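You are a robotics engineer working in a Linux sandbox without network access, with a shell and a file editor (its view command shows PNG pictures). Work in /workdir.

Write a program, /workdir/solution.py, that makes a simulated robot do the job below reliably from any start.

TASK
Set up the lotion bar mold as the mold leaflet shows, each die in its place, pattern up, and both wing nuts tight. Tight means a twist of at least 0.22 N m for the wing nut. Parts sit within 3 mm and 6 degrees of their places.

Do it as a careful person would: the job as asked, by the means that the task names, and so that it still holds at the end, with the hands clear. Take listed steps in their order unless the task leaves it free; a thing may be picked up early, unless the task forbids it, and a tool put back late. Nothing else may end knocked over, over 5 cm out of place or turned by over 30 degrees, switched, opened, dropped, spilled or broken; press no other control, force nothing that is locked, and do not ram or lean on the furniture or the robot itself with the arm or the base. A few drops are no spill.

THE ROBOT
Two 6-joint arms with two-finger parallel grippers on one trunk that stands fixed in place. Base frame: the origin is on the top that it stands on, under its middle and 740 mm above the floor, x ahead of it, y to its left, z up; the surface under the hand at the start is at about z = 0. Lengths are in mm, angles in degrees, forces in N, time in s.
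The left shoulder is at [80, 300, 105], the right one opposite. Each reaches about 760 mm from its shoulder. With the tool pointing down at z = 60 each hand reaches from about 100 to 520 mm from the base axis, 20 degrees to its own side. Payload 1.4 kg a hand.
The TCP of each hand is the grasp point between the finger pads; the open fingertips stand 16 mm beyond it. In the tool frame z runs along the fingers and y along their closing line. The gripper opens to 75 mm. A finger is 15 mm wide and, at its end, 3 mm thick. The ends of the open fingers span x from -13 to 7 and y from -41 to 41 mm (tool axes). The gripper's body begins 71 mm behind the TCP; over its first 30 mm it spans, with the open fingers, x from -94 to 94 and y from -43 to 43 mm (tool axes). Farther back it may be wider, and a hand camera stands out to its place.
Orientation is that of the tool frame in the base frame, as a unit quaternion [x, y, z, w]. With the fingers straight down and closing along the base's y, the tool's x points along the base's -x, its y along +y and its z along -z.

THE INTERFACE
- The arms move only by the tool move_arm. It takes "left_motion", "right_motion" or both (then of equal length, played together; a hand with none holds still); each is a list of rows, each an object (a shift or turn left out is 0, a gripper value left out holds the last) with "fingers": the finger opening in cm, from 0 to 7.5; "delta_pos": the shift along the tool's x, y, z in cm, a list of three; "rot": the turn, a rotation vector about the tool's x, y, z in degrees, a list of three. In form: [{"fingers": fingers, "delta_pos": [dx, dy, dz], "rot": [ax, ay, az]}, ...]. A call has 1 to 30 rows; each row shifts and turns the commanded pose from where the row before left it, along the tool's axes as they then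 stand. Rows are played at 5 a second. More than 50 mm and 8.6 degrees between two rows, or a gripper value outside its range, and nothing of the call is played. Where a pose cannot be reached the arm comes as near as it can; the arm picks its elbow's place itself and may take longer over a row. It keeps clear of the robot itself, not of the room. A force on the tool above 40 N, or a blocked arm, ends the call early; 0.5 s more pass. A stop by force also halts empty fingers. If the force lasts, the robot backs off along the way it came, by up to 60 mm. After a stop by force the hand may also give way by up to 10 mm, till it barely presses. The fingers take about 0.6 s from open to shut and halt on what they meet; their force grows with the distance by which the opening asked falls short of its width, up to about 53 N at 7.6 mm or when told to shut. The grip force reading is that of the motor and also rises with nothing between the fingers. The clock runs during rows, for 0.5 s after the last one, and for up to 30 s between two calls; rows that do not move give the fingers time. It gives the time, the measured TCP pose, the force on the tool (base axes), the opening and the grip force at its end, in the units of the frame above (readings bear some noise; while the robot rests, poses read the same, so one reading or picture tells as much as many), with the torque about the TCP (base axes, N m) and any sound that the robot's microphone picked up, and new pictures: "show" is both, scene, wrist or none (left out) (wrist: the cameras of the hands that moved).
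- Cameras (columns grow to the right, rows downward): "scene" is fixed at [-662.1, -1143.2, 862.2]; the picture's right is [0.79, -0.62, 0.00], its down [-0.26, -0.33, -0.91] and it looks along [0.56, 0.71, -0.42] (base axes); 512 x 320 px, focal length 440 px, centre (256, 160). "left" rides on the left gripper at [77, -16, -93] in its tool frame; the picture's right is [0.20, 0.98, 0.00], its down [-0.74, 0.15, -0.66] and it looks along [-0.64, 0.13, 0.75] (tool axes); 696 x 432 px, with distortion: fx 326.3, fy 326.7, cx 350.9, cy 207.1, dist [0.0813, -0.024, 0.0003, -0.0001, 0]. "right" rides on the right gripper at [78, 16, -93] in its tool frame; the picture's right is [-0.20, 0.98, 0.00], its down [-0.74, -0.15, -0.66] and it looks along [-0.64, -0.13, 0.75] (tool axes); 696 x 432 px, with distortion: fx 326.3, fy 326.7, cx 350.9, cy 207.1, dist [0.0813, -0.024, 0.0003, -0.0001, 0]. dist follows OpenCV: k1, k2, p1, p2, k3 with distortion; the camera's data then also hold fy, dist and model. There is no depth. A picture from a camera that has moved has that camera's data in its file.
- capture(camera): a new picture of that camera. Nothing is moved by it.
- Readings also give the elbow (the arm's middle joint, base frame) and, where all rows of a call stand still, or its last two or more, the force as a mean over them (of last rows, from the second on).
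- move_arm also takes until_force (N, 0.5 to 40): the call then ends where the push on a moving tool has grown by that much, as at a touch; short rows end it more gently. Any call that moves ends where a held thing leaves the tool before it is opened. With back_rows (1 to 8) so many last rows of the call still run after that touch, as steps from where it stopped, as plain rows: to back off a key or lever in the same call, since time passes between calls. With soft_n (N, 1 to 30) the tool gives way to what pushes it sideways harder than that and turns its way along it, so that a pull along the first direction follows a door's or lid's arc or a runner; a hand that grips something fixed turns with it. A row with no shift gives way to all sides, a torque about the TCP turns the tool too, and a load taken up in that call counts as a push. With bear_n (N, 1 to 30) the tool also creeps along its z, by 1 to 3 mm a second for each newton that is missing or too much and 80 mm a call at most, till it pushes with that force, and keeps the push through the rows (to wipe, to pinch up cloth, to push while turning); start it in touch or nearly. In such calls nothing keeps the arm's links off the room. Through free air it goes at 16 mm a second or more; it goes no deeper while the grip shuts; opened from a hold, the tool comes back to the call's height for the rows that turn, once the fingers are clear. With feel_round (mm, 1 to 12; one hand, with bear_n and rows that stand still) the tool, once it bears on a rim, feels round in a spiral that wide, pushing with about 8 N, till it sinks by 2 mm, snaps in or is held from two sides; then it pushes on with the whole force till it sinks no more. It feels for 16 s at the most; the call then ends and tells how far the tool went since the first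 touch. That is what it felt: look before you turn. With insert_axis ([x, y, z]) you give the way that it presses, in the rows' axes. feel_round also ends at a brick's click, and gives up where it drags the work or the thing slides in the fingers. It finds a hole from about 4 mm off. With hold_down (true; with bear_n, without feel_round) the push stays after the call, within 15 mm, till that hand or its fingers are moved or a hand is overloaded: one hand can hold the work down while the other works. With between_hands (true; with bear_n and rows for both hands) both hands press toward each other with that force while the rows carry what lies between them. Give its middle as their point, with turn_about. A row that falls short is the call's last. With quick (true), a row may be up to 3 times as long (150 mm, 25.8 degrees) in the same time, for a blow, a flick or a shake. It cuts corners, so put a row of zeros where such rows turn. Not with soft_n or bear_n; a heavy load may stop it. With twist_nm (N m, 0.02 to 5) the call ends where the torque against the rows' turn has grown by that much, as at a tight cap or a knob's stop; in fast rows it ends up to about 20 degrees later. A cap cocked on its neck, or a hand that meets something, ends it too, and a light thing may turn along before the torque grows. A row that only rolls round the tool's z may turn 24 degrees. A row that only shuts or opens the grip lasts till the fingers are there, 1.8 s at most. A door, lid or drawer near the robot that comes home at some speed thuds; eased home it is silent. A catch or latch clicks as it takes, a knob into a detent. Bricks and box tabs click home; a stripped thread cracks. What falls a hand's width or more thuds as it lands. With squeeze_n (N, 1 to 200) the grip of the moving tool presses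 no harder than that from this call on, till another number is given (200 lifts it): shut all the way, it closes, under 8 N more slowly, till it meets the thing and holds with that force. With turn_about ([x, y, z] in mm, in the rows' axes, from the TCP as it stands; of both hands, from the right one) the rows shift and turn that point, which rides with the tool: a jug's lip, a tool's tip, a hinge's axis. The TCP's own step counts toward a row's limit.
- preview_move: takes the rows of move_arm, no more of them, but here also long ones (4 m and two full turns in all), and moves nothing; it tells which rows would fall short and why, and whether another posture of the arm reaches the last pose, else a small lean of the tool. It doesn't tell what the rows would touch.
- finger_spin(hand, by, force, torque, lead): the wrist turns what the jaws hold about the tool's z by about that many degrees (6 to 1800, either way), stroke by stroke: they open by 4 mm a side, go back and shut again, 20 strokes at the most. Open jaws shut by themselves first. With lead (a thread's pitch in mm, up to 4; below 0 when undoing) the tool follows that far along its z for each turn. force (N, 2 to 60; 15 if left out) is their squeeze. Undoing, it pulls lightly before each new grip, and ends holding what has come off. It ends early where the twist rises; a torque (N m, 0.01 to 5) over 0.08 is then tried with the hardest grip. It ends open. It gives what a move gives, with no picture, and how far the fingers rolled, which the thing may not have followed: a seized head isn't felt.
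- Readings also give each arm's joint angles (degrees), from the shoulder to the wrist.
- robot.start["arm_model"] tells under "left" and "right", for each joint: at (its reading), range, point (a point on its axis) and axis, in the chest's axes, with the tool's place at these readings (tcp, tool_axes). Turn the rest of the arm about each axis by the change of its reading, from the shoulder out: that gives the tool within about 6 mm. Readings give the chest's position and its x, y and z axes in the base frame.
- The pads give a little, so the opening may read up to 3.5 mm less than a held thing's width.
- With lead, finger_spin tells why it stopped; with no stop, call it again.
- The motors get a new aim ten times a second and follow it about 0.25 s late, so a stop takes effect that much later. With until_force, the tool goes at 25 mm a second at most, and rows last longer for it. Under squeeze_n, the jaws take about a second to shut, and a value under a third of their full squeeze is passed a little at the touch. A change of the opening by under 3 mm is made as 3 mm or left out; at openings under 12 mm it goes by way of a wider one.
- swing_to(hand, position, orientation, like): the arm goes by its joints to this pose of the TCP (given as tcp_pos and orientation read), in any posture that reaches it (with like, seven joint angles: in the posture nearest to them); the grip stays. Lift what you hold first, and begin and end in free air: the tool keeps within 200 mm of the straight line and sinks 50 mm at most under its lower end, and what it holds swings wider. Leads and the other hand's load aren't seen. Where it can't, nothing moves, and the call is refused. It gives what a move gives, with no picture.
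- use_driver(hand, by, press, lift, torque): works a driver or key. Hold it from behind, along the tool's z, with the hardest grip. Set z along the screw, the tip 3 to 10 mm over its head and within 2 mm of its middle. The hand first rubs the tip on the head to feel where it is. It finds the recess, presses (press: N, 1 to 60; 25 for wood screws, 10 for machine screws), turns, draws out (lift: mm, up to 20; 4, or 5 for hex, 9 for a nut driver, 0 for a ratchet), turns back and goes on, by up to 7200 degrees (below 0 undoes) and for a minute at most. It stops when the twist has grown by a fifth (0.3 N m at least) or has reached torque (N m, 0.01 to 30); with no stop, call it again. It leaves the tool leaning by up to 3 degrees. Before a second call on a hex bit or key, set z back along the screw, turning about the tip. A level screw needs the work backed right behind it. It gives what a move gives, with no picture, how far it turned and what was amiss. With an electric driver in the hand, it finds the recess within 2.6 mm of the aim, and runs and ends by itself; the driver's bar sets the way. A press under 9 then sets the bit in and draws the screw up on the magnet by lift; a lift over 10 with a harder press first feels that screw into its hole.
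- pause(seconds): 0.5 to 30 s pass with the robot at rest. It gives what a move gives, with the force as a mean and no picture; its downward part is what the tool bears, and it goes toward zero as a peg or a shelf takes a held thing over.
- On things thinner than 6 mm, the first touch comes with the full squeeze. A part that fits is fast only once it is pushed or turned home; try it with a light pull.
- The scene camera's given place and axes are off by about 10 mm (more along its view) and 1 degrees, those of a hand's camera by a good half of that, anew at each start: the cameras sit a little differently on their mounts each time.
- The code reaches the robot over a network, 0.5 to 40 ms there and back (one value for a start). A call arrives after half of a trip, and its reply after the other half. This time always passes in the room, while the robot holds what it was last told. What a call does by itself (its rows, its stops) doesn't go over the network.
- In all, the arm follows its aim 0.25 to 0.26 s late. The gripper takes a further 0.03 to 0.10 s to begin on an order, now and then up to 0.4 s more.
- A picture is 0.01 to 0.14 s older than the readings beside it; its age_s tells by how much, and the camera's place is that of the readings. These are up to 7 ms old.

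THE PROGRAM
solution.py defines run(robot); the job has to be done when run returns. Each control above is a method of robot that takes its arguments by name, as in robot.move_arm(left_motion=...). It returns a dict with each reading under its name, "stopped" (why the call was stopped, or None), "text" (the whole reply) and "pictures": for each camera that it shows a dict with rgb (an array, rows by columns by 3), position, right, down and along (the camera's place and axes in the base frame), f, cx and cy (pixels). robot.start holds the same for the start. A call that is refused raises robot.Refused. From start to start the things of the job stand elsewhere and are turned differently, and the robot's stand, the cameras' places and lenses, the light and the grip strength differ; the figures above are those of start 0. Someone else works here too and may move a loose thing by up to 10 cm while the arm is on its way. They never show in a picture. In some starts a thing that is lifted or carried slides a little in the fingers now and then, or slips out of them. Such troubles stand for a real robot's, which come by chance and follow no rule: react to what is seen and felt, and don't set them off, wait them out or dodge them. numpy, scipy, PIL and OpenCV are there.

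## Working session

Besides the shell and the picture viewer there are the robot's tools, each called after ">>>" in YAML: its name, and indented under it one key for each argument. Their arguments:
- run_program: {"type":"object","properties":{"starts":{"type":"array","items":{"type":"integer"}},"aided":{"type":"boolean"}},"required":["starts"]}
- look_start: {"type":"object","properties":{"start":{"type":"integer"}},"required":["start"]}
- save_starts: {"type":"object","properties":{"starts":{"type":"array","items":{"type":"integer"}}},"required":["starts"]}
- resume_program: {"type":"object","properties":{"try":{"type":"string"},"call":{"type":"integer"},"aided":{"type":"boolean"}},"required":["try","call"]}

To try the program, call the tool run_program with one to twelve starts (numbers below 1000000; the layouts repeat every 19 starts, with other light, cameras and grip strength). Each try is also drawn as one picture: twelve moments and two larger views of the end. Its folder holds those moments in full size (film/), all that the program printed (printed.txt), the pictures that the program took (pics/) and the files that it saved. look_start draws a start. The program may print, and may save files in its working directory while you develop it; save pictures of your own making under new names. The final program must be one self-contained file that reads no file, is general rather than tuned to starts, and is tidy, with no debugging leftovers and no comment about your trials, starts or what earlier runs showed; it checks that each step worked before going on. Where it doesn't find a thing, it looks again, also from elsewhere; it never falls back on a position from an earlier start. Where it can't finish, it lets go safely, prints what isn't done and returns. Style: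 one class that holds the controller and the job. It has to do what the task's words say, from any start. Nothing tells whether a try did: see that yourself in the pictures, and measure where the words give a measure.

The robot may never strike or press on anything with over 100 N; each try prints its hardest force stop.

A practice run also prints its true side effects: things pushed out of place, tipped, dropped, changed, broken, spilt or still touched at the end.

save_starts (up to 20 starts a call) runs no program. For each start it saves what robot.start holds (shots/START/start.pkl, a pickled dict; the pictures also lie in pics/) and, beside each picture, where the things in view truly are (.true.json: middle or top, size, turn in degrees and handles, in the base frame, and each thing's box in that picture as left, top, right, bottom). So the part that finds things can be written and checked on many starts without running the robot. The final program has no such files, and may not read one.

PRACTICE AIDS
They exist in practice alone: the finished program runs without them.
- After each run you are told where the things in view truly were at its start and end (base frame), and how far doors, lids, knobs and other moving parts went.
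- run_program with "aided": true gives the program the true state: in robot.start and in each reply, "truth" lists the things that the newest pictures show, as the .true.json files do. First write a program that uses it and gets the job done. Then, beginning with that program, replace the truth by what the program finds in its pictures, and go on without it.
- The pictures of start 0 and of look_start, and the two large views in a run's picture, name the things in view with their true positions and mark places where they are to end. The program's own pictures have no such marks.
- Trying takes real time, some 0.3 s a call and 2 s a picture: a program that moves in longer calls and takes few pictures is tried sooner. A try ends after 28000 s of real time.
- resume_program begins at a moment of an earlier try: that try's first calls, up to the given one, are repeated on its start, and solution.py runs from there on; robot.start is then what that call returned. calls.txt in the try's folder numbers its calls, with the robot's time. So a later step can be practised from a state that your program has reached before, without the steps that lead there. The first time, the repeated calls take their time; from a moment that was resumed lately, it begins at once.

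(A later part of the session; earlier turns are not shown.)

```bash
cd /workdir && cat src/d_ctl.py
```

```text
# ---------------------------------------------------------------- the job

OPEN = 75.0
LOOSE = [30, 30, 20, 4, 4, 8]  # how far a part may be from its guess before the arm is calibrated
LYING = [20, 20, 3, 0.7, 0.7, 8]  # and after, when it rests on something level
# Where the hands look about from: azimuth, radius, height and pitch.
LOOKOUTS = {LEFT: [(-30, 240, 170, 7), (-65, 190, 170, 7), (-30, 150, 170, 9), (35, 150, 170, 9), (35, 250, 170, 7)],
            RIGHT: [(5, 240, 170, 7), (10, 150, 170, 9), (50, 160, 170, 9), (40, 270, 170, 7)]}
PARKING = {LEFT: (10, 230, 150, 4), RIGHT: (0, 230, 150, 4)}
TABLE, GRAIN = ((0, -300), (600, 560)), 4
POLE = 215.0  # from a stud to the point about which the plate turns when that stud is dragged
# For each kind of part: the TCP's height on it, the tool's turn, its shift toward the camera,
# the width between the fingers and how far they open to take it.
Grip = namedtuple('Grip', 'height turn shift width opening')
GRIPS = {'die': Grip(19, 0, 0, 34, 56), 'wall': Grip(46, 0, 48, 11, 36), 'divider': Grip(43, 0, 4.5, 6, 28),
         'frame': Grip(17, 90, 0, 62.5, OPEN), 'nut': Grip(18, 0, 0, 17, 40)}
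TAPS = [(0, 0)] * 2 + [(r * np.cos(2.4 * k), r * np.sin(2.4 * k)) for k, r in enumerate(np.linspace(0.6, 2, 16))]
TAP_DEPTH = 5.0
FRAME_TOP, THREAD_TOP, THREAD_PITCH = 48.0, 55.5, 1.25  # above its thread a stud is plain
HUB_GRIP, CLEAR_OF_WINGS, WING_PLAY = pose(z=19.5) @ DOWN, 52.0, 20
# Twists as the wrist reads them, friction included. Beyond the full one the plate would turn on the table.
FIRM_TWIST, FULL_TWIST = 0.5, 0.85
WORKSPACE = (30, -420), (490, 680)
HANDOVER = (190, 10, 0)  # about here both hands reach the table with ease
POST_RADIUS = 50.0  # the robot's own post stands at the origin


class MoldJob:
    """Drives the arms and builds the mold. RuntimeError stands for a step that cannot be done."""

    def __init__(self, robot):
        self.robot = robot
        self.reply = robot.start
        hands = LEFT, RIGHT
        self.aim = {hand: read_tool(self.reply, hand) for hand in hands}  # as the motors count it
        self.nominal = {hand: inv(self.aim[hand]) @ read_camera(self.reply['pictures'][hand]) for hand in hands}
        self.errors = {hand: np.zeros(len(ERROR_SPREAD)) for hand in hands}
        self.sightings = {hand: [] for hand in hands}
        self.surveys = {hand: [] for hand in hands}
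        self.held = {hand: None for hand in hands}  # (model, its pose in the tool frame)
        self.mount, self.cast = {}, {}
        self.lookouts = {hand: list(LOOKOUTS[hand]) for hand in hands}
        self.plate = self.room = None
        self.placed = []  # (model, its pose in the plate's frame)

    # ------------------------------------------------------------ moving

    def tool(self, hand):
        return true_pose(hand, read_tool(self.reply, hand), self.errors[hand])

    def aimed(self, hand):
        return true_pose(hand, self.aim[hand], self.errors[hand])

    def gap(self, hand):
        return self.reply[hand + '_finger_gap']

    def joints_for(self, hand, T):
        return inverse_kinematics(hand, motor_pose(hand, T, self.errors[hand]))

    def reaches(self, hand, T, margin=2):
        return joint_margin(self.joints_for(hand, T)) > margin

    def leaned(self, hand, T):
        """The pose, with the fingers tipped outward as far as it takes to reach it."""
        pivot = pose(*T[:3, 3], bearing(hand, T)[0])
        for pitch in range(0, 45, 2):
            tipped = pivot @ tilt(y=-pitch) @ inv(pivot) @ T
            if joint_margin(self.joints_for(hand, tipped) * [1, 1, 1, 1, 1, 0]) > 2:
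                return tipped
        raise RuntimeError(f'the {hand} hand cannot reach {T[:3, 3].round()}')

    def play(self, hand, motor_poses, fingers=None, **options):
        """Runs through the poses, one a row. Tells whether all of them were played."""
        for first in range(0, len(motor_poses), 30):
            path = [self.aim[hand]] + motor_poses[first:first + 30]
            steps = [log_pose(inv(a) @ b).round(5) for a, b in zip(path, path[1:])]
            grip = {} if fingers is None else {'fingers': float(np.clip(fingers, 0, OPEN)) / 10}
            rows = [{'delta_pos': (step[:3] / 10).tolist(), 'rot': step[3:].tolist(), **grip} for step in steps]
            self.reply = self.robot.move_arm(**{hand + '_motion': rows}, **options)
            halted = self.reply['stopped'] or any(key.startswith(hand + ' hand') for key in self.reply)
            self.aim[hand] = read_tool(self.reply, hand) if halted else path[-1]
            if halted: say('HALT', self.robot.n, hand, self.reply['stopped'], [(k, v) for k, v in self.reply.items() if k.startswith(hand + ' hand')])
            model = self.held[hand] and self.held[hand][0]
            if model and self.gap(hand) < GRIPS[model.kind].width / 2:
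                self.held[hand] = None
                raise RuntimeError(f'the {model.name} has slipped out of the {hand} hand')
            if halted:
                return False
        return True

    def straight(self, hand, *targets, step=20.0, **options):
        """Goes in straight lines through the targets, by `step` mm a row."""
        path = [self.aim[hand]]
        for target in targets:
            start, end = path[-1], motor_pose(hand, target, self.errors[hand])
            change = log_pose(inv(start) @ end)
            count = int(max(norm(change[:3]) / step, norm(change[3:]) / min(step, 7))) + 1
            path += [start @ exp_pose(change * k / count) for k in range(1, count + 1)]
        return self.play(hand, path[1:], **options)

    def swing(self, hand, target, **options):
        """Goes to the target by the joints, which keeps the wrist's roll within its range."""
        start, end = inverse_kinematics(hand, self.aim[hand]), self.joints_for(hand, target)
        change = abs(end - start)
        count = int(max((change[0] + change[5] + change[4] + abs((end - start)[1:4].sum())) / 7.5,
                        (change[0] + change[1] + change[2]) / 5)) + 1
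        return self.play(hand, [forward_kinematics(hand, start + (end - start) * k / count)
                                for k in range(1, count + 1)], **options)

    def travel(self, hand, target, fingers=None):
        """Goes up, across and down to the target, above the studs and whatever else stands about."""
        hanging = 17.0
        if self.held[hand]:
            model, grip = self.held[hand]
            hanging = max(hanging, apply(grip, model.corners)[:, 2].max())
        height = hanging + PLATE_TOP + STUD_HEIGHT + 15

        def above(T):
            return self.leaned(hand, pose(z=max(0, height - T[2, 3])) @ T)

        for _ in range(2):
            here = self.aimed(hand)
            done = here[2, 3] > height - 3 or self.straight(hand, above(here), step=25)
            if done and self.swing(hand, above(target), fingers=fingers):
                if target[2, 3] >= height or self.straight(hand, target, step=25):
                    return
                break
            height = max(height, self.aimed(hand)[2, 3]) + 40
        raise RuntimeError(f'the {hand} hand is blocked on its way')

    def settle(self, hand, target, within=0.4):
        """Aims off by what the joints lag, till the readings agree with a nearby target."""
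        for _ in range(4):
            miss = log_pose(inv(self.tool(hand)) @ target)
            if norm(miss[:3]) < within and norm(miss[3:]) < within:
                break
            self.straight(hand, self.aimed(hand) @ exp_pose(miss), step=10)

    def relax(self, hand):
        """Aims at where the tool is, so that it presses on nothing."""
        self.straight(hand, self.tool(hand), step=10)

    def park(self, hand):
        target = self.leaned(hand, polar_pose(hand, *PARKING[hand]))
        if apart(self.aimed(hand), target) > 5:
            self.travel(hand, target)

    def set_fingers(self, hand, opening, **options):
        self.play(hand, [self.aim[hand]] * 2, opening, **options)

    # ------------------------------------------------------------ looking

    def look(self, hand):
        picture = self.robot.capture(camera=hand)['pictures'][hand]
        view = develop(picture)
        view.read = read_camera(picture) @ inv(self.nominal[hand])
        mask_gripper(view, self.mount[hand], self.gap(hand))
        if hand in self.cast:
            self.ready(hand, view)
        return view

    def ready(self, hand, view):
        """Gives a view its camera's pose and its colours, by the calibration as it stands."""
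        view.camera = self.camera(hand, view.read, self.errors[hand])
        if not hasattr(view, 'colours'):
            view.colours = (log_colours(view) - self.cast[hand]).astype(np.float32)
        return view

    def camera(self, hand, read, errors):
        return true_pose(hand, read, errors) @ exp_pose(errors[11:]) @ self.mount[hand]

    def find_mount(self, hand):
        for lookout in LOOKOUTS[hand]:
            self.travel(hand, self.leaned(hand, polar_pose(hand, *lookout)), OPEN)
            view = develop(self.robot.capture(camera=hand)['pictures'][hand])
            self.mount[hand], quality = fit_mount(view, self.nominal[hand], self.gap(hand))
            if quality > 0.7:
                return
        raise RuntimeError(f'the {hand} camera does not show the fingers')

    def survey(self, hand, turn=0):
        """Looks over this hand's side of the table, from lookouts that are turned by `turn`."""
        views = []
        for azimuth, *rest in LOOKOUTS[hand]:
            self.travel(hand, self.leaned(hand, polar_pose(hand, azimuth + turn, *rest)), OPEN)
            views.append(self.look(hand))
        self.cast.setdefault(hand, table_colour(views))
        self.surveys[hand] = [self.ready(hand, view) for view in views]

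    def candidates(self, view, model, z, region=WORKSPACE, spread=LYING):
        """Good fits of a model that rests at about height z in the view."""
        fits = [settle_fit(view, model, guess, spread)
                for score, guess in detect(view, model, z, *region, most=7) if score > 0.25]
        return [found for found in fits if found.quality > 0.68 and found.seen > 0.45]

    def calibrate(self, hand):
        """Finds the arm's errors from all sightings of things that lay still at a known height."""
        sightings, count = self.sightings[hand], len(ERROR_SPREAD)
        keys = list(dict.fromkeys(sighting.key for sighting in sightings))
        first = [next(sighting.pose for sighting in sightings if sighting.key == key) for key in keys]
        floor = np.diag([0.4, 0.4, 0.4, 0.12, 0.12, 0.12]) ** 2
        weights = [np.linalg.cholesky(inv(inv(sighting.information + 1e-4 * np.eye(6)) + floor)).T for sighting in sightings]

        def misses(x):
            places = {key: T @ pose(dx, dy, 0, turn) for key, T, (dx, dy, turn) in zip(keys, first, x[count:].reshape(-1, 3))}
            off = np.array([weight @ log_pose(inv(self.camera(hand, sighting.read, x[:count]) @ sighting.seen) @ places[sighting.key])
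                            for weight, sighting in zip(weights, sightings)])
            return np.r_[(off / (1 + (off ** 2).sum(1, keepdims=True) / 25) ** 0.25).ravel(), x[:count] / ERROR_SPREAD]

        start = np.r_[self.errors[hand], np.zeros(3 * len(keys))]
        self.errors[hand] = least_squares(misses, start, max_nfev=20).x[:count]
        for view in self.surveys[hand]:
            self.ready(hand, view)

    def study(self, hand, models, z, stations):
        """Looks at things that lie together from several sides, and calibrates the arm on them."""
        for attempt in range(3):
            if attempt:
                self.survey(hand, 15 * (-1) ** attempt)
            found = [(fitted.quality * fitted.seen, fitted.pose) for view in self.surveys[hand]
                     for model in models for fitted in self.candidates(view, model, z, spread=LOOSE)]
            if not found:
                continue
            places = np.array([T[:2, 3] for _, T in found])
            azimuth, radius = bearing(hand, pose(*np.median(places, axis=0)))
            batch, good = len(self.sightings[hand]), 0
            for turn, shift, *rest in stations:
                self.travel(hand, self.leaned(hand, polar_pose(hand, azimuth + turn, max(radius + shift, 150), *rest)))
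                view = self.look(hand)
                self.surveys[hand].append(view)
                before = len(self.sightings[hand])
                for model in models:
                    for fitted in self.candidates(view, model, z, spread=LOOSE)[:1]:
                        self.note(hand, (batch, model.name), view, model, fitted, z)
                if len(self.sightings[hand]) > before:
                    good += 1
                    self.calibrate(hand)
            if good >= len(stations) - 2 and good >= 2:
                return
        raise RuntimeError(f'the {hand} hand does not find the {models[0].name}')

    def note(self, hand, name, view, model, fitted, z):
        """Keeps a sighting; a thing that has been moved since counts as another thing."""
        key, T, information = (name, len(self.sightings[hand])), fitted.pose, fitted.information
        for earlier in self.sightings[hand]:
            turn = wrap(yaw_of(T) - yaw_of(earlier.pose))
            if earlier.key[0] == name and apart(T, earlier.pose) < 25 and abs(wrap(turn, model.period)) < 8:
                key = earlier.key
                if abs(turn) > 90:
                    flip = np.diag([-1, -1, 1, -1, -1, 1])
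                    T, information = T @ pose(yaw=180), flip @ information @ flip
                break
        self.sightings[hand].append(SimpleNamespace(key=key, read=view.read, seen=inv(view.camera) @ T,
                                                    information=information, pose=level(T, z)))

    def get_bearings(self):
        for hand in RIGHT, LEFT:
            self.find_mount(hand)
            self.survey(hand)
        self.study(RIGHT, list(DIES.values()), TRAY_TOP,
                   [(0, -20, 120, 0, 0), (15, 20, 80, 0, 70), (-15, 20, 80, 0, -70), (0, 10, 70, 0, 0), (0, -60, 120, 20, 0)])
        self.park(RIGHT)
        with suppress(RuntimeError):  # the plate alone will do
            self.study(LEFT, [FRAME], RAIL_TOP, [(0, -60, 130, 6, 0), (0, -20, 90, 0, 30), (0, -10, 90, 0, -30)])
        self.study(LEFT, [PLATE], PLATE_TOP,
                   [(0, 0, 135, 0, 0), (0, -20, 125, 0, 80), (0, -20, 125, 0, -80), (0, -70, 170, 18, 0), (-15, 20, 120, 0, 30), (15, -40, 120, 0, -30)])
        last = self.sightings[LEFT][-1]
        self.plate = level(self.camera(LEFT, last.read, self.errors[LEFT]) @ last.seen, PLATE_TOP)
        self.map_table()

    def read_leaflet(self):
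        """The dies' colours in their order along the plate."""
        for pitch, azimuth in product((35, 25, 45), (-5, 12, -22)):
            self.travel(LEFT, polar_pose(LEFT, azimuth, 320, 175, pitch), OPEN)
            colours = read_die_order(self.look(LEFT))
            if colours:
                return colours
        raise RuntimeError('the leaflet cannot be read')

    def map_table(self):
        """Maps how far each spot is from all that is not bare table, leaving out the plate."""
        bare = seen = 0.01
        for view in self.surveys[LEFT] + self.surveys[RIGHT]:
            bare += from_above(view, membership(view, 'table') * view.clear, *TABLE, 0, GRAIN)
            seen += from_above(view, view.clear, *TABLE, 0, GRAIN)
        free = cv2.medianBlur(((bare > 0.35 * seen) & (seen > 0.5)).astype(np.uint8), 5)
        paint(free, (apply(self.plate, PLATE.corners * [1.15, 1.5, 1])[:, :2] - TABLE[0]) / GRAIN)
        self.room = cv2.distanceTransform(np.pad(free, 1), cv2.DIST_L2, 5)[1:-1, 1:-1] * GRAIN

    def room_at(self, points):
        return sample(self.room, (np.reshape(points, (-1, 3))[:, :2] - TABLE[0]) / GRAIN)
```

```bash
cd /workdir && cat src/e_job.py
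```

```text
    # ------------------------------------------------------------ the plate

    def built(self):
        """The things on the plate, as (model, pose)."""
        return [(STUDS, self.plate)] + [(model, self.plate @ seat) for model, seat in self.placed]

    def in_hand(self, hand, view):
        """What the hand holds, as a list of (model, pose) at the time of the view."""
        if not self.held[hand]:
            return []
        model, grip = self.held[hand]
        return [(model, view.camera @ inv(self.mount[hand]) @ grip)]

    def follow_plate(self, view):
        """Fits the plate near where it was. Tells whether it is there."""
        view = without(view, self.built() + self.in_hand(LEFT, view))
        for slack, reaches in (5, [8, 4, 3, 2, 2]), (15, [32, 24, 16, 8, 4, 3, 2]):
            fitted = fit(view, PLATE, level(self.plate, PLATE_TOP), [slack, slack, 0.7, 0.3, 0.3, 3], reaches)
            say('   plate', round(fitted.quality, 2), round(fitted.across, 2), round(fitted.seen, 2), log_pose(inv(self.plate) @ fitted.pose))
            if fitted.quality > 0.75 and fitted.across > 0.6 and fitted.seen > 0.04:
                self.plate = fitted.pose
                return True
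        return False

    def find_plate(self):
        """Looks at the whole plate from above, wherever it has got to."""
        last = self.plate
        azimuth, radius = bearing(LEFT, last)
        for turn, shift in [(0, -20), (0, -60), (15, -20), (-15, -20), (0, 30), (0, -110)]:
            self.travel(LEFT, self.leaned(LEFT, polar_pose(LEFT, azimuth + turn, max(radius + shift, 160), 150, 4)))
            view = self.look(LEFT)
            bare = without(view, self.in_hand(LEFT, view))
            guesses = [turned_like(settle_fit(bare, PLATE_OUTLINE, guess, LYING).pose, last)
                       for _, guess in detect(bare, PLATE, PLATE_TOP, last[:2, 3] - 130, last[:2, 3] + 130)]
            for self.plate in guesses + [last]:
                if self.follow_plate(view):
                    return
        raise RuntimeError('the plate is not to be found')

    @staticmethod
    def awkwardness(plate):
        """How far the plate is from lying across the left arm, with both studs in easy reach."""
        azimuth, radius = bearing(LEFT, plate)
        return (max(0, abs(wrap(yaw_of(plate) - azimuth - 90, 180)) - 6) + max(0, radius - 315, 250 - radius) / 2.5
                + 2 * max(0, -38 - azimuth))

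    @staticmethod
    def off_plate(plate, points):
        """How far the nearest of the points is from the plate's outline."""
        return norm(np.maximum(abs(apply(inv(plate), points)) - PLATE.corners.max(0), 0)[:, :2], axis=1).min()

    def plan_drag(self):
        """The best straight drag by one stud, as tool poses. The plate trails like a cart on a pole."""
        height = max([0] + [seat[2, 3] + model.height for model, seat in self.placed]) + 20
        plans = []
        for side, heading in product((0, 180), range(-110, 111, 10)):
            stud = level(self.plate, PLATE_TOP) @ pose(yaw=side) @ pose(STUD_X)
            step, path = (stud @ pose(yaw=heading))[:2, 0] * 10, [stud]
            for count in range(1, 21):
                swerve = np.degrees((path[-1][:2, 1] @ step) / POLE)
                path.append(pose(*step) @ path[-1] @ pose(yaw=swerve))
                plate = path[-1] @ pose(-STUD_X)
                if self.room_at(apply(plate, PLATE_OUTLINE.points[::4])).min() < min(3 * count, 12):
                    break
                crowding = max(0, 100 - self.off_plate(plate, [HANDOVER])) / 5
                plans.append((self.awkwardness(plate) + crowding + 0.1 * count, path[:]))
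        for _, path in sorted(plans, key=lambda plan: plan[0]):
            for roll in sorted(range(0, 360, 30), key=lambda roll: abs(self.joints_for(LEFT, path[len(path) // 2] @ pose(yaw=roll) @ DOWN)[5])):
                poses = [T @ pose(0, 0, height, roll) @ DOWN for T in path]
                if all(self.reaches(LEFT, T, 6) for T in (poses[0], poses[-1], poses[len(path) // 2])):
                    return poses
                break
        raise RuntimeError('there is no room to move the plate')

    def set_plate(self):
        """Drags the plate by its studs till the left arm can do every step on it."""
        for drags in range(8):
            if self.awkwardness(self.plate) < (20 if self.placed else max(9, 3 * drags)):
                return
            poses, before = self.plan_drag(), self.plate
            self.travel(LEFT, self.leaned(LEFT, pose(z=PLATE_TOP + STUD_HEIGHT + 25 - poses[0][2, 3]) @ poses[0]), 50)
            if self.follow_plate(self.look(LEFT)) and apart(self.plate, before) < 8 and self.straight(LEFT, poses[0], step=15):
                self.set_fingers(LEFT, 0)
                if self.gap(LEFT) > 3:
                    self.straight(LEFT, *poses[1:], step=8)
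                    state(self, LEFT, poses[-1], 'dragged')
                    for _ in range(2):
                        lag = poses[-1][:3, 3] - self.tool(LEFT)[:3, 3]
                        self.straight(LEFT, pose(*0.6 * lag) @ self.aimed(LEFT), step=5)
                        state(self, LEFT, poses[-1], 'dragged')
                    self.plate = level(poses[-1] @ inv(poses[0]) @ before, PLATE_TOP)
                    self.relax(LEFT)
                self.set_fingers(LEFT, 50)
            say('planned', self.plate[:3, 3], yaw_of(self.plate), self.awkwardness(self.plate))
            self.find_plate()
            say('found', self.plate[:3, 3], yaw_of(self.plate), self.awkwardness(self.plate))
        raise RuntimeError('the plate cannot be brought within reach')

    # ------------------------------------------------------------ fetching parts

    @staticmethod
    def rest_height(view, model, T):
        """The height of what a loose part stands on: the table, or else its tray."""
        turn = np.arange(36) * np.pi / 18
        ring = apply(level(T, 0), np.c_[np.cos(turn), np.sin(turn), 0 * turn] * (abs(model.corners).max(0) + 10))
        pixels = project(view, apply(inv(view.camera), ring))
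        if sample(membership(view, 'table') * view.clear, pixels).sum() > 0.45 * sample(view.clear, pixels).sum():
            return 0.0
        return RAIL_TOP if model is FRAME else TRAY_TOP

    def spot(self, hand, view, model, region=WORKSPACE):
        """The poses of the loose parts of this kind that stand upright in the view."""
        view = without(view, self.built() + [(PLATE, self.plate)])
        poses = []
        for rough in self.candidates(view, model, RAIL_TOP if model is FRAME else TRAY_TOP / 2, region):
            guess = level(rough.pose, self.rest_height(view, model, rough.pose))
            fitted = fit(view, model, guess, [8, 8, 1, 0.5, 0.5, 5], [4, 3, 2], start=rough.pose)
            say('   spot', model.name, round(fitted.quality, 2), round(fitted.seen, 2), rough.pose[:3, 3], fitted.pose[:3, 3], round(yaw_of(fitted.pose), 1))
            if fitted.quality > 0.68:
                poses.append(level(fitted.pose, guess[2, 3]))
        return poses

    def search(self, model):
        """Looks for a loose part from lookout after lookout, the last good one first."""
        hands = (LEFT, RIGHT) if model in (WALL, FRAME) else (RIGHT, LEFT)
        for turn, hand in product((0, 15, -15), hands):
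            self.park(OTHER[hand])
            for lookout in self.lookouts[hand]:
                self.travel(hand, self.leaned(hand, polar_pose(hand, lookout[0] + turn, *lookout[1:])), OPEN)
                poses = self.spot(hand, self.look(hand), model)
                if poses:
                    self.lookouts[hand].sort(key=lambda other: other != lookout)
                    return min(poses, key=lambda T: bearing(hand, T)[1])
        raise RuntimeError(f'no {model.name} is to be found')

    def is_clear(self, T, gap):
        """Whether a gripper at this pose keeps off the robot's post and the mold."""
        points = apply(T, gripper_points(gap))
        for model, place in self.built() + [(PLATE, self.plate)]:
            local = apply(inv(place), points)
            for solid in model.solids:
                low, high = solid.corners.min(0) - [4, 4, 99], solid.corners.max(0) + [4, 4, 0]
                if ((local > low) & (local < high)).all(1).any():
                    return False
        return norm(points[:, :2], axis=1).min() > POST_RADIUS

    def plan_grip(self, hand, model, T, seat=None):
        """The tool's pose in the part's frame for taking it at T, and for the seat if one is given."""
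        height, turn, shift, _, opening = GRIPS[model.kind]
        steepest = 30 if seat is None or model is FRAME else 0 if model is WALL else 12
        for pitch in sorted(range(-steepest, steepest + 1, 6), key=abs):
            options = []
            for flip in (0, 180):
                grip = pose(0, 0, height, turn + flip) @ DOWN @ pose(shift) @ tilt(y=pitch)
                margin = min(joint_margin(self.joints_for(hand, pose(z=z) @ T @ grip)) for z in (0, 25))
                if seat is not None:
                    margin = min(margin, max(joint_margin(self.joints_for(hand, way @ grip)) for way in self.ways(model, seat)))
                options.append((margin, grip))
            for margin, grip in sorted(options, key=lambda option: -option[0]):
                if margin > 4 and self.is_clear(T @ grip, opening):
                    return grip
        return None

    def ways(self, model, seat, lift=0):
        """The poses that a part may have at its seat, `lift` above it."""
        return [self.plate @ seat @ pose(z=lift, yaw=turn) for turn in range(0, 360, model.period)]

    def refit_held(self, hand, view):
        """Fits the held part in the tool frame, where it may have slid or pivoted. Tells whether it is there."""
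        model, grip = self.held[hand]
        tool = view.camera @ inv(self.mount[hand])
        axes = np.abs(grip[:3, :3]).round().T
        spread = np.r_[axes @ [1.5, 0.4, 0.8], axes @ [0.5, 1, 0.7]]

        def slid(x, z, pitch):
            return fit(view, altered(model, lowest=-1), tool @ exp_pose([x, 0, z, 0, pitch, 0]) @ grip, spread, [4, 3, 2, 2],
                       colourless=0.45, sideways=grip[1, :3], around=self.built())

        best = still = slid(0, 0, 0)
        if still.usable < 15:
            return False
        if still.across < 0.6 or still.quality < 0.7:
            for slide in sorted(product((0, -2.5, 2.5), (0, 3, -3, 6), (0, -4, 4)), key=norm)[1:]:
                other = slid(*slide)
                if other.hits >= still.hits and other.quality + other.across > best.quality + best.across + 0.08:
                    best = other
                if best.quality > 0.92 and best.across > 0.85:
                    break
            say('   held sought')
        say('   held', round(best.quality, 2), round(best.across, 2), log_pose(inv(tool) @ best.pose @ inv(grip)), self.gap(hand))
        if best.quality > 0.6:
            self.held[hand] = model, inv(tool) @ best.pose
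        return best.quality > 0.6

    def pick(self, hand, model, T, seat=None):
        """Takes the part that was seen at T. Tells whether the hand now holds it."""
        width, opening = GRIPS[model.kind][3:]
        self.park(OTHER[hand])
        for _ in range(4):
            grip = self.plan_grip(hand, model, T, seat)
            if grip is None:
                return False
            above = self.leaned(hand, pose(z=model.height + 35 - grip[2, 3]) @ T @ grip)
            self.travel(hand, above, OPEN)
            poses = self.spot(hand, self.look(hand), model, (T[:2, 3] - 120, T[:2, 3] + 120))
            if not poses:
                return False
            seen = min(poses, key=lambda other: apart(other, T))
            if model.period == 180:
                seen = turned_like(seen, T)
            moved, T = apart(seen, T) > 8 or abs(wrap(yaw_of(seen) - yaw_of(T))) > 6, seen
            if not moved:
                break
        else:
            return False
        self.straight(hand, pose(z=model.height + 21 - grip[2, 3]) @ T @ grip, step=10, fingers=opening)
        self.straight(hand, T @ grip, step=10)
        self.settle(hand, T @ grip, 0.7)
        state(self, hand, T @ grip, 'at part')
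        self.set_fingers(hand, 0)
        state(self, hand, T @ grip, 'gripped')
        if abs(self.gap(hand) - width) < 3:
            self.held[hand] = model, inv(grip)
            self.straight(hand, pose(z=22) @ T @ grip, step=8)
            if self.refit_held(hand, self.look(hand)):
                return True
            self.straight(hand, T @ grip, step=8)
        self.release(hand, opening)
        return False

    def release(self, hand, opening):
        """Opens the fingers and draws them off what they held."""
        self.held[hand] = None
        self.set_fingers(hand, opening)
        self.straight(hand, self.aimed(hand) @ pose(z=-22), step=10)

    def free_spot(self, hand, seat):
        """Where and how a hand can set its part down on bare table, within reach of the left hand."""
        model, grip = self.held[hand][0], inv(self.held[hand][1])
        spine = [[x, 0, 0] for x in np.linspace(-1, 1, 7) * max(model.radius - 35, 0)]
        options = []
        for x, y, turn in product(range(120, 440, 15), range(-100, 121 if hand == RIGHT else 500, 15), (0, 20, -20, 40, -40, 70, -70)):
            T = pose(x, y, 0, bearing(hand, pose(x, y))[0] + turn - yaw_of(level(grip @ DOWN)))
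            points = apply(T, spine)
            room = min(self.room_at(points).min(), self.off_plate(self.plate, points), 60)
            reach = max(bearing(side, T)[1] for side in (LEFT, hand))
            if room > 32 and reach < 400 and bearing(LEFT, T)[1] > 210:
                options.append((max(reach - 360, 0) / 4 + max(210 - np.hypot(x, y), 0) / 2.5 + reach / 100 + abs(turn) / 20 - room, T))
        for _, T in sorted(options, key=lambda option: option[0]):
            if (self.reaches(hand, T @ grip, 4) and self.is_clear(T @ grip, OPEN)
                    and self.plan_grip(LEFT, model, T, seat) is not None):
                return T
        raise RuntimeError(f'there is no room to set the {model.name} down')

    def set_down(self, hand, seat=None):
        """Sets a hand's part down on bare table, and tells where."""
        model = self.held[hand][0]
        for _ in range(4):
            T = self.free_spot(hand, seat)
            self.travel(hand, self.leaned(hand, pose(z=55) @ T @ inv(self.held[hand][1])))
            view = self.look(hand)
            self.refit_held(hand, view)
            view = without(view, self.in_hand(hand, view) + self.built())
            footprint = np.array(list(product(*np.linspace(-1, 1, 9) * (abs(model.corners[:, :2]).max(0)[:, None] + 8), [0])))
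            pixels = project(view, apply(inv(view.camera) @ T, footprint))
            say('   footprint', (sample(view.clear, pixels) > 0.99).sum(), sample((1 - membership(view, 'table')) * view.clear, pixels).sum())
            if sample((1 - membership(view, 'table')) * view.clear, pixels).sum() < 8:
                break
            cv2.circle(self.room, ((T[:2, 3] - TABLE[0]) / GRAIN).astype(int).tolist(), 12, 0, -1)
        target = T @ inv(self.held[hand][1])
        self.straight(hand, pose(z=4) @ target, step=10)
        self.settle(hand, pose(z=4) @ target, 0.7)
        self.straight(hand, pose(z=-5) @ self.aimed(hand), step=2.5)
        state(self, hand, target, 'set down')
        self.release(hand, GRIPS[model.kind].opening)
        return T

    def fetch(self, model, seat):
        """Gets a part into the left hand."""
        for _ in range(6):
            T = self.search(model)
            if self.plan_grip(LEFT, model, T, seat) is None or bearing(LEFT, T)[1] > 400 and model not in (WALL, FRAME):
                hands = [hand for hand in (RIGHT, LEFT) if self.plan_grip(hand, model, T) is not None]
                if not hands:
                    raise RuntimeError(f'the {model.name} lies where no hand can grip it')
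                if not self.pick(hands[0], model, T):
                    continue
                T = self.set_down(hands[0], seat)
            if self.pick(LEFT, model, T, seat):
                return
        raise RuntimeError(f'the {model.name} cannot be picked up')

    # ------------------------------------------------------------ fitting parts

    def measure(self, seat, trim=np.eye(4)):
        """Where the held part is from its seat, in the plate's axes, and whether the camera showed the plate."""
        view = self.look(LEFT)
        self.refit_held(LEFT, view)
        sure = self.follow_plate(view)
        held = self.in_hand(LEFT, view)[0][1] @ trim
        return log_pose(inv(self.plate @ pose(*seat[:3, 3])) @ held @ pose(yaw=-yaw_of(seat))), sure

    def corrected(self, aim, change):
        """An aim that moves the held part by `change` more, in the plate's axes and about its own origin."""
        origin = pose(*(aim @ self.held[LEFT][1])[:3, 3], yaw_of(self.plate))
        return origin @ exp_pose(change) @ inv(origin) @ aim

    def line_up(self, seat, lift, aside):
        """Brings the held part over its seat. Gives the seat, turned as the part is."""
        for attempt in range(3):
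            if attempt:
                self.find_plate()
            model, grip = self.held[LEFT]
            way = max(self.ways(model, seat), key=lambda T: joint_margin(self.joints_for(LEFT, T @ inv(grip))))
            if not self.reaches(LEFT, way @ inv(grip), 0):
                break
            seat = inv(self.plate) @ way
            self.travel(LEFT, self.leaned(LEFT, self.plate @ pose(0, aside, lift + 18) @ seat @ inv(grip)))
            for _ in range(2):
                miss, sure = self.measure(seat)
                say('  miss', miss, sure)
                if not sure:
                    break
                self.straight(LEFT, self.corrected(self.aimed(LEFT), [0, aside, lift, 0, 0, 0] - miss), step=6)
            else:
                return seat
        raise RuntimeError(f'the {model.name} cannot be brought over its place')

    def touch_rim(self, seat, rim):
        """Rests the held part on the rim beside its seat. That tells its distance better than the camera does.

        Gives the step from the part's pose as it is seen to its true one.
        """
        model, hover = self.held[LEFT][0], self.aimed(LEFT)
        self.straight(LEFT, pose(z=-9) @ hover, step=3)
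        view = self.look(LEFT)
        self.refit_held(LEFT, view)
        sure = self.follow_plate(view)
        seen = self.in_hand(LEFT, view)[0][1]
        resting = self.plate @ level(inv(self.plate) @ seen, seat[2, 3] + rim)
        trim = inv(seen) @ fit(view, model, resting, [4, 4, 0.02, 1, 12 / model.radius, 2], [6, 4, 3, 2]).pose
        say('  trim', log_pose(trim), self.reply['left_contact_force'][2])
        self.straight(LEFT, pose(z=4) @ hover, hover, step=6)
        return trim if sure and norm(trim[:3, 3]) < 5 else np.eye(4)

    def tap_in(self, seat, goal, trim):
        """Taps the held part on a ledge, aiming at a goal that lies below it, till it passes. Gives its miss."""
        model = self.held[LEFT][0]
        aim = self.corrected(self.aimed(LEFT), goal - self.measure(seat, trim)[0])
        underside = apply(pose(yaw=yaw_of(seat)), model.corners * [1, 1, 0])
        wanted = apply(exp_pose(goal), underside)[:, 2]
        leading = underside[wanted < wanted.min() + 1]
        for dx, dy in TAPS:
            self.straight(LEFT, pose(z=9) @ aim, aim, step=3)
            miss = self.measure(seat, trim)[0]
            left = apply(exp_pose(miss), leading)[:, 2].max() - wanted.min()
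            say('  tap', np.array([dx, dy]), miss - goal, round(left, 1), self.reply['left_contact_force'][2])
            if left < TAP_DEPTH - 2:
                return miss
            self.straight(LEFT, pose(z=9) @ aim)
            aim = self.corrected(aim, (goal + [dx, dy, 0, 0, 0, 0] - miss) * [0.8, 0.8, 0, 0.6, 0.6, 0.8])
        raise RuntimeError(f'the {model.name} does not go into its place')

    def insert(self, model, seat, ledges, aside):
        """Takes the held part past the ledges over its seat, pushes it home and lets go."""
        seat = self.line_up(seat, ledges[0] + 3, aside)
        trim = self.touch_rim(seat, ledges[0]) if aside else np.eye(4)
        # A wall goes in with the end under the camera first, and is slid against the end of its groove.
        near = np.sign(self.tool(LEFT)[:3, 0] @ self.plate[:3, 0])
        slant = np.array([-4 * near, 0, 4.9, 0, 3 * near, 0]) * (model is WALL)
        for ledge in ledges:
            miss = self.tap_in(seat, slant + [0, 0, ledge - TAP_DEPTH, 0, 0, 0], trim)
        if model is WALL:
            slid = self.corrected(self.aimed(LEFT), [3.5 * near - miss[0], 0, 0, 0, 0, 0])
            self.straight(LEFT, slid, self.corrected(slid, -slant * [0, 0, 1, 0, 1, 0]), step=1.5)
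            miss = self.measure(seat, trim)[0]
            say('  slid', miss, self.reply['left_contact_force'])
        for push in (2, 4, 6):
            lag = self.tool(LEFT)[2, 3] - self.aimed(LEFT)[2, 3]
            self.straight(LEFT, pose(z=lag - miss[2] - push) @ self.aimed(LEFT), step=5)
            miss = self.measure(seat, trim)[0]
            say('  home', miss, self.reply['left_contact_force'])
            if miss[2] < (4 if model is NUT else 1.5):
                break
        else:
            raise RuntimeError(f'the {model.name} sticks on its way in')
        self.straight(LEFT, pose(z=-0.5) @ self.tool(LEFT))
        self.release(LEFT, GRIPS[model.kind].width + 8)
        return seat

    def is_seated(self, model, seat):
        """Looks whether the part that was just let go of sits in its place."""
        self.set_fingers(LEFT, OPEN)
        view = self.look(LEFT)
        self.follow_plate(without(view, [(model, self.plate @ seat)]))
        fitted = fit(view, top_face(model), self.plate @ seat, [1, 1, 3, 1, 1, 1], [12, 8, 4, 3, 2, 2])
        miss = log_pose(inv(self.plate @ seat) @ fitted.pose)
        say('  seated', round(fitted.quality, 2), round(fitted.seen, 2), miss)
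        return True

    def steps(self, colours):
        """The parts in the leaflet's order: model, seat, heights of the ledges over it, and room to keep aside."""
        return ([(DIES[colour], pose(x), [BOSS_HEIGHT], 3) for colour, x in zip(colours, BOSS_X)]
                + [(WALL, pose(0, side * GROOVE_Y, -GROOVE_DEPTH, 90 + 90 * side), [GROOVE_DEPTH], 2.5 * side) for side in (-1, 1)]
                + [(DIVIDER, pose(x, yaw=90), [DIVIDER.height], 0) for x in SLOT_X]
                + [(FRAME, pose(z=DIVIDER.height), [STUD_HEIGHT - DIVIDER.height, FRAME.height], 0)]
                + [(NUT, pose(x, 0, THREAD_TOP, 90), [STUD_HEIGHT - THREAD_TOP], 0) for x in (-STUD_X, STUD_X)])
```

```bash
cd /workdir && cat src/f_nut.py src/g_run.py src/z_end.py dev/hook.py dev/x1.py dev/x2.py dev/rp.py dev/sub.py dev/lg.sh
```

```text
    # ------------------------------------------------------------ the wing nuts

    def roll(self, angle, step, lead=0.0, **options):
        """Turns the left tool about its own z by `step` degrees a row, advancing by `lead` for each turn."""
        start = self.aimed(LEFT)
        path = [start @ pose(z=lead * part / 360, yaw=part) for part in np.linspace(0, angle, int(abs(angle) / step) + 2)[1:]]
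        return self.play(LEFT, [motor_pose(LEFT, T, self.errors[LEFT]) for T in path], **options)

    def stroke(self, T, sense=1):
        """How far the left wrist can screw in (or out, for a sense of -1) from this pose, up to half a turn."""
        return next((angle - 10 for angle in range(-10, 181, 10) if not self.reaches(LEFT, T @ pose(yaw=sense * angle), 4)), 180)

    def twist(self):
        return self.reply['left_ft_torque'][2]

    def take_nut(self, index, sense=1):
        """Shuts the fingers on a nut on its stud, with the wrist wound back. Gives its height over the frame."""
        for attempt in range(4):
            if attempt > 1:
                self.find_plate()
            guess = max(self.ways(NUT, self.placed[index][1]), key=lambda T: self.stroke(T @ HUB_GRIP, sense))
            here, target = self.aimed(LEFT), level(guess) @ HUB_GRIP
            far = apart(here, target) > 8 or here[2, 3] > target[2, 3] + 15
            if far:
                self.travel(LEFT, self.leaned(LEFT, pose(z=25) @ target), CLEAR_OF_WINGS)
            else:
                back = self.joints_for(LEFT, here)[5] - self.joints_for(LEFT, target)[5]
                self.roll(back + wrap(yaw_of(here) - yaw_of(target) - back), 20, quick=True)
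            view = self.look(LEFT)
            before = self.plate
            self.follow_plate(view)
            guess = level(self.plate @ inv(before) @ guess)
            fitted = max((fit(view, NUT, guess @ pose(yaw=turn), [3, 3, 2, 0.7, 0.7, 15], [16, 12, 8, 4, 3, 2, 2])
                          for turn in (0, 25, -25)), key=lambda result: result.quality)
            say('  nut', round(fitted.quality, 2), (inv(self.plate) @ fitted.pose)[:3, 3], log_pose(inv(guess) @ fitted.pose)[[2, 5]], [t for t in truths(self, 'nut') if t[0][2] > 40])
            if fitted.quality < 0.55:
                continue
            seat = inv(self.plate) @ fitted.pose
            self.placed[index] = NUT, pose(*self.placed[index][1][:2, 3], seat[2, 3], yaw_of(seat))
            target = level(fitted.pose) @ HUB_GRIP
            if far:
                self.straight(LEFT, target, step=8)
            self.settle(LEFT, target, 0.8)
            self.set_fingers(LEFT, 0)
            if abs(self.gap(LEFT) - GRIPS['nut'].width) < 3:
                return seat[2, 3] - FRAME_TOP
            self.set_fingers(LEFT, CLEAR_OF_WINGS)
        raise RuntimeError('a wing nut cannot be gripped on its stud')

    def turn_nut(self, index, angle, step, lead=THREAD_PITCH, **options):
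        """Screws the gripped nut in, or out for an angle below 0. Tells whether it went all the way."""
        before = yaw_of(self.tool(LEFT))
        done = self.roll(angle, step, lead, **options)
        self.placed[index] = NUT, self.placed[index][1] @ pose(yaw=yaw_of(self.tool(LEFT)) - before)
        say('  turned', round(angle, 1), round(wrap(before - yaw_of(self.tool(LEFT))), 1), self.twist(), self.gap(LEFT), [(t[0][2], t[1]) for t in truths(self, 'nut')], [t[3] for t in truths(self, 'frame')], [t[1] for t in truths(self, 'plate')])
        return done

    def run_down(self, index):
        """Spins a nut down till it is a little above the frame, which one nut alone would tip up."""
        for _ in range(24):
            height = self.take_nut(index)
            if height > 3.2:
                angle = min(self.stroke(self.aimed(LEFT)), (height - 2.6) * 360 / THREAD_PITCH)
                press = 4 if height > 7 else 0  # helps it into the thread
                self.turn_nut(index, angle, 20, THREAD_PITCH + press, quick=True, twist_nm=0.35)
            self.set_fingers(LEFT, CLEAR_OF_WINGS)
            if height <= 3.2:
                return
        raise RuntimeError('a wing nut does not run down its thread')

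    def screw_in(self, index):
        """Turns a nut in slowly till it resists, and keeps hold of it."""
        for _ in range(10):
            self.take_nut(index)
            if not self.turn_nut(index, self.stroke(self.aimed(LEFT)), 3, twist_nm=0.35):
                return
            self.set_fingers(LEFT, CLEAR_OF_WINGS)
        raise RuntimeError('a wing nut does not come to rest')

    def back_off(self, index, angle):
        """Undoes a nut by this angle. At each grip the fingers first slide round the hub till they meet the wings."""
        while angle > 0:
            self.set_fingers(LEFT, CLEAR_OF_WINGS)
            self.take_nut(index, -1)
            turn = min(angle + WING_PLAY, self.stroke(self.aimed(LEFT), -1))
            self.turn_nut(index, -turn, 6)
            angle -= max(turn - WING_PLAY, 10)
        self.set_fingers(LEFT, CLEAR_OF_WINGS)

    def tighten(self, index):
        """Screws a nut in, then winds up the wrist step by step till it bears a firm twist at rest."""
        for _ in range(4):
            self.screw_in(index)
            twists = [0]
            for _ in range(min(25, self.stroke(self.aimed(LEFT)) // 2)):
                self.turn_nut(index, 1.5, 2)
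                twists.append(self.twist())
                if twists[-1] > FULL_TWIST or sum(twist > FIRM_TWIST for twist in twists) > 9:
                    break
            self.set_fingers(LEFT, CLEAR_OF_WINGS)
            if twists[-1] > FIRM_TWIST:
                return
        raise RuntimeError('a wing nut does not get tight')

    def clamp(self):
        """Tightens the nuts by turns. The frame rocks on the walls, so it is levelled first."""
        first, second = (index for index, (model, _) in enumerate(self.placed) if model is NUT)
        self.screw_in(second)
        self.back_off(second, 110)
        for index in first, second, first:
            say('TIGHTEN', index)
            self.tighten(index)

    # ------------------------------------------------------------ the whole job

    def put_in(self, model, seat, ledges, aside):
        """Fetches a part and seats it, starting over if it is lost or will not go in."""
        for attempts_left in range(5, -1, -1):
            try:
                if not self.held[LEFT]:
                    self.set_plate()
                    self.fetch(model, seat)
                checkpoint(self, f'got{len(self.placed)}', False)
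                turned = self.insert(model, seat, ledges, aside)
                if not self.is_seated(model, turned):
                    raise RuntimeError(f'the {model.name} does not sit in its place')
                self.placed.append((model, turned))
                return
            except RuntimeError as error:
                say('TROUBLE', self.robot.n, error)
                if not attempts_left:
                    raise
                if self.held[RIGHT] or attempts_left % 2 == 0:
                    self.let_go()
                self.find_plate()

    def let_go(self):
        """Empties both hands, setting down what they hold."""
        for hand in RIGHT, LEFT:
            with suppress(RuntimeError):
                if self.held[hand]:
                    self.set_down(hand)
        self.park(RIGHT)

    def withdraw(self):
        """Takes both hands clear of the work."""
        for hand in RIGHT, LEFT:
            with suppress(RuntimeError, self.robot.Refused):
                self.let_go()
                self.park(hand)

    def run(self):
        try:
            self.get_bearings()
            colours = self.read_leaflet()
            say('ORDER', colours)
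            self.surveys = {hand: [] for hand in OTHER}
            for step in self.steps(colours):
                checkpoint(self, f'at{len(self.placed)}', False); say('=====', step[0].name)
                self.put_in(*step)
                if step[0] is NUT:
                    self.run_down(len(self.placed) - 1)
            checkpoint(self, 'clamp', False)
            self.clamp()
            print('The mold is set up and both wing nuts are tight.')
        except (RuntimeError, self.robot.Refused) as error:
            missing = [model.name for model, *_ in self.steps(DIES)[len(self.placed):]]
            print(f'Not done: {error}. Not in place: {", ".join(missing) or "nothing"}. The wing nuts are not tight.')
        self.withdraw()


def run(robot):
    MoldJob(robot).run()

# ======== dev hooks
import pickle as _pk, time as _time
class Tap:
    """logs every call and reply"""
    def __init__(s, robot):
        s._r = robot; s.start = robot.start; s.Refused = robot.Refused; s.n = 0; s.tag = ''; s.extra = None; s.truth = []
        s.f = open('log.pk', 'wb'); s.put('start', {}, robot.start)
    def put(s, name, kw, rep):
        d = {k: v for k, v in rep.items() if k not in ('pictures', 'arm_model')}
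        d['pictures'] = {c: {**p, 'rgb': cv2.imencode('.png', p['rgb'])[1]} for c, p in rep.get('pictures', {}).items() if c != 'scene'}
        d.update(call=name, kw=kw, n=s.n, tag=s.tag); _pk.dump(d, s.f); s.f.flush()
    def __getattr__(s, name):
        def f(**kw):
            rep = getattr(s._r, name)(**kw); s.n += 1; s.truth = rep.get('truth', getattr(s, 'truth', []) if 'truth' in vars(s) else []); s.put(name, kw, rep); return rep
        return f

import glob as _glob, os as _os, traceback as _tb
np.set_printoptions(suppress=True, linewidth=200, precision=2)
_LOG = open('dev.txt', 'a') if _os.path.basename(_os.getcwd()) not in ('dev', 'workdir', 'src') else None
def say(*a):
    print(*a, file=_LOG, flush=True)
def _models():
    return {m.name: m for m in [PLATE, WALL, FRAME, DIVIDER, NUT, STUDS, *DIES.values()]}
class _P(_pk.Pickler):
    def persistent_id(s, o):
        return o.name if isinstance(o, SimpleNamespace) and hasattr(o, 'solids') else None
class _U(_pk.Unpickler):
    def persistent_load(s, n): return _models()[n]
def checkpoint(job, name, keep_views=True):
    d = {k: v for k, v in vars(job).items() if k not in ('robot', 'reply')}
    for h in d['surveys']:
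        for v in d['surveys'][h]: v.members = {}
    if not keep_views: d['surveys'] = {h: [] for h in d['surveys']}
    _P(open(f'ck_{job.robot.n}_{name}.pkl', 'wb')).dump((job.robot.n, d)); say('CHECKPOINT', job.robot.n, name, 't', job.reply['time'])
def restore(robot, path):
    job = MoldJob.__new__(MoldJob); job.robot = robot; robot.n, d = _U(open(_glob.glob('/workdir/runs/' + path)[0], 'rb')).load(); vars(job).update(d)
    job.reply = robot.pause(seconds=0.5)
    for h in job.aim:
        d = log_pose(inv(job.aim[h]) @ read_tool(job.reply, h))
        if norm(d[3:]) > 3 or norm(d[:3]) > 8: job.aim[h] = read_tool(job.reply, h); say('aim reset', h, d)
    return job
def truths(job, name):
    return [(t['centre'], t['yaw'], t['tilt'], t['foot_top_z']) for t in job.robot.truth if name in t['name']]
def state(job, h, T=None, note=''):
    r = job.reply; t = job.tool(h)
    say(note, 'n', job.robot.n, 'pos', t[:3, 3], 'lag', (log_pose(inv(T) @ t) if T is not None else log_pose(inv(job.aimed(h)) @ t)), 'F', np.array(r[h + '_contact_force']), 'M', np.array(r[h + '_ft_torque']), 'gap', r[h + '_finger_gap'], r[h + '_grip_force'], r['stopped'] or '')
def guarded(f):
    def run(robot):
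        try: f(Tap(robot))
        except Exception: say(_tb.format_exc()); print('FAILED')
    return run
def draw(view, things, name, sc=2, crop=None):
    im = cv2.resize((255 * np.clip(view.light, 0, 1) ** .42).astype(np.uint8), None, fx=sc, fy=sc, interpolation=cv2.INTER_CUBIC)
    for m, T in things:
        S = inv(view.camera) @ T
        for a in project(view, apply(S, outline(m, inv(S)[:3, 3], True)[0])):
            x, y = np.round((a + .5) * sc - .5).astype(int)
            if x >= 0 and y >= 0: im[y:y + 2, x:x + 2] = (255, 0, 255)
    cv2.imwrite(name + '.png', im[::-1, ::-1, ::-1])
_look = MoldJob.look
def _snap_look(job, hand):
    view = _look(job, hand); view.n = job.robot.n
    if _LOG:
        d = {k: v for k, v in vars(job).items() if k in ('held', 'plate', 'placed', 'errors', 'mount', 'cast', 'nominal', 'aim')}
        d['reply'] = {k: v for k, v in job.reply.items() if k not in ('pictures', 'arm_model')}
        with open('snap.pk', 'ab') as f: _P(f).dump((job.robot.n, hand, d))
    return view
MoldJob.look = _snap_look
@guarded
def run(robot):
    MoldJob(robot).run()
@guarded
def run(robot):
    job = restore(robot, '027_start20/ck_804_down.pkl'); h = LEFT
    def yaws():
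        n = sorted([t for t in truths(job, 'nut')], key=lambda t: t[0][0]); p = truths(job, 'plate')[0][1]
        return [int(t[1] - p) for t in n], p, truths(job, 'frame')[0][3]
    def sweep(note, step, count, limit, k):
        out = []
        for _ in range(count):
            job.roll(step, 3.1); out.append(f'{job.twist():.2f}@{yaws()[0][k]}')
            if abs(job.twist()) > limit: break
        say(note, ' '.join(out), yaws())
    def let(index): job.set_fingers(h, 52); robot.pause(seconds=1); say('  open', yaws()); job.placed[index] = NUT, pose(*job.placed[index][1][:3, 3], yaws()[0][index - 10])
    def back(index, angle):
        job.take_nut(index, -1); a = min(angle, job.stroke(job.aimed(h), -1)); job.roll(-a, 8, 1.25); say('back', index, a); let(index)
    def fwd(note, index, step, limit, count=60):
        job.take_nut(index); n = min(count, int(job.stroke(job.aimed(h)) / step)); sweep(note, step, n, limit, index - 10); let(index)
    back(11, 170); back(11, 170); back(11, 170); back(10, 120)
    checkpoint(job, 'loose', False)
    for k in range(3):
        job.take_nut(11); a = min(140, job.stroke(job.aimed(h))); job.roll(a, 8, 1.25); say('in', a, job.twist()); let(11)
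    fwd('B in', 11, 3, 0.5)
    fwd('A in', 10, 3, 0.5)
    fwd('B in', 11, 2, 0.55)
    fwd('A in', 10, 2, 0.55)
    job.take_nut(10, -1); sweep('A back', -2, 25, 0.9, 0); let(10)
import glob,os
os.chdir('/workdir/dev')
exec(''.join(open(f).read() for f in sorted(glob.glob('/workdir/src/[a-y]_*.py')))+open('hook.py').read())
from dv import *
def snaps(run):
    out=[]
    with open(f'/workdir/runs/{run}/snap.pk','rb') as f:
        while True:
            try: out.append(_U(f).load())
            except EOFError: return out
_L={}
def replay(run,s):
    n,h,d=s
    if run not in _L: _L.clear(); _L[run]={x['n']:x for x in logs(run) if x['call']=='capture'}
    job=MoldJob.__new__(MoldJob); vars(job).update(d); job.held=dict(job.held); rep=dec(_L[run][n])
    job.robot=SimpleNamespace(capture=lambda camera:rep,n=n,truth=rep.get('truth',[])); return job,h,job.look(h)
def show(v,fits=(),sc=1,models=(),g=.42):
    im=cv2.resize((255*np.clip(v.light,0,1)**g).astype(np.uint8),None,fx=sc,fy=sc,interpolation=cv2.INTER_CUBIC)
    def dot(a,c):
        x,y=np.round((a+.5)*sc-.5).astype(int)
        if x>=0 and y>=0: im[y:y+2,x:x+2]=c
    for m,T in models:
        S=inv(v.camera)@T
        for a in project(v,apply(S,outline(m,inv(S)[:3,3])[0])): dot(a,(255,0,255))
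    for f in fits:
        if hasattr(f,'dbg'):
            for a,s,e in zip(*f.dbg): dot(a,(0,0,255) if s<=0 else (0,255,0) if abs(e)<.5 else (255,255,0) if abs(e)<1 else (255,0,0))
    return im
def crop(im,v,T,sc,w,h,at=(0,0,0)):
    u=(project(v,apply(inv(v.camera)@T,at))*sc).astype(int); return cv2.copyMakeBorder(im,h,h,w,w,0)[u[1]:u[1]+2*h,u[0]:u[0]+2*w]
FITS=[]
_fit=fit
def fit(*a,**k):
    r=_fit(*a,**k); FITS.append(r); return r
def sub(f,a,b,n=1):
    f='/workdir/src/'+f; s=open(f).read(); assert s.count(a)>=1,(f,a); assert n is None or s.count(a)==n,(f,a,s.count(a)); open(f,'w').write(s.replace(a,b))
#!/bin/sh
# condensed log
grep -v "^   held\|^   plate\|^at part\|^gripped\|spot\|^set down\|  miss\|^CHECKPOINT.*got" "$@" | sed 's/np.float64//g; s/\(\.[0-9][0-9]\)[0-9]*/\1/g' | cut -c1-130
```

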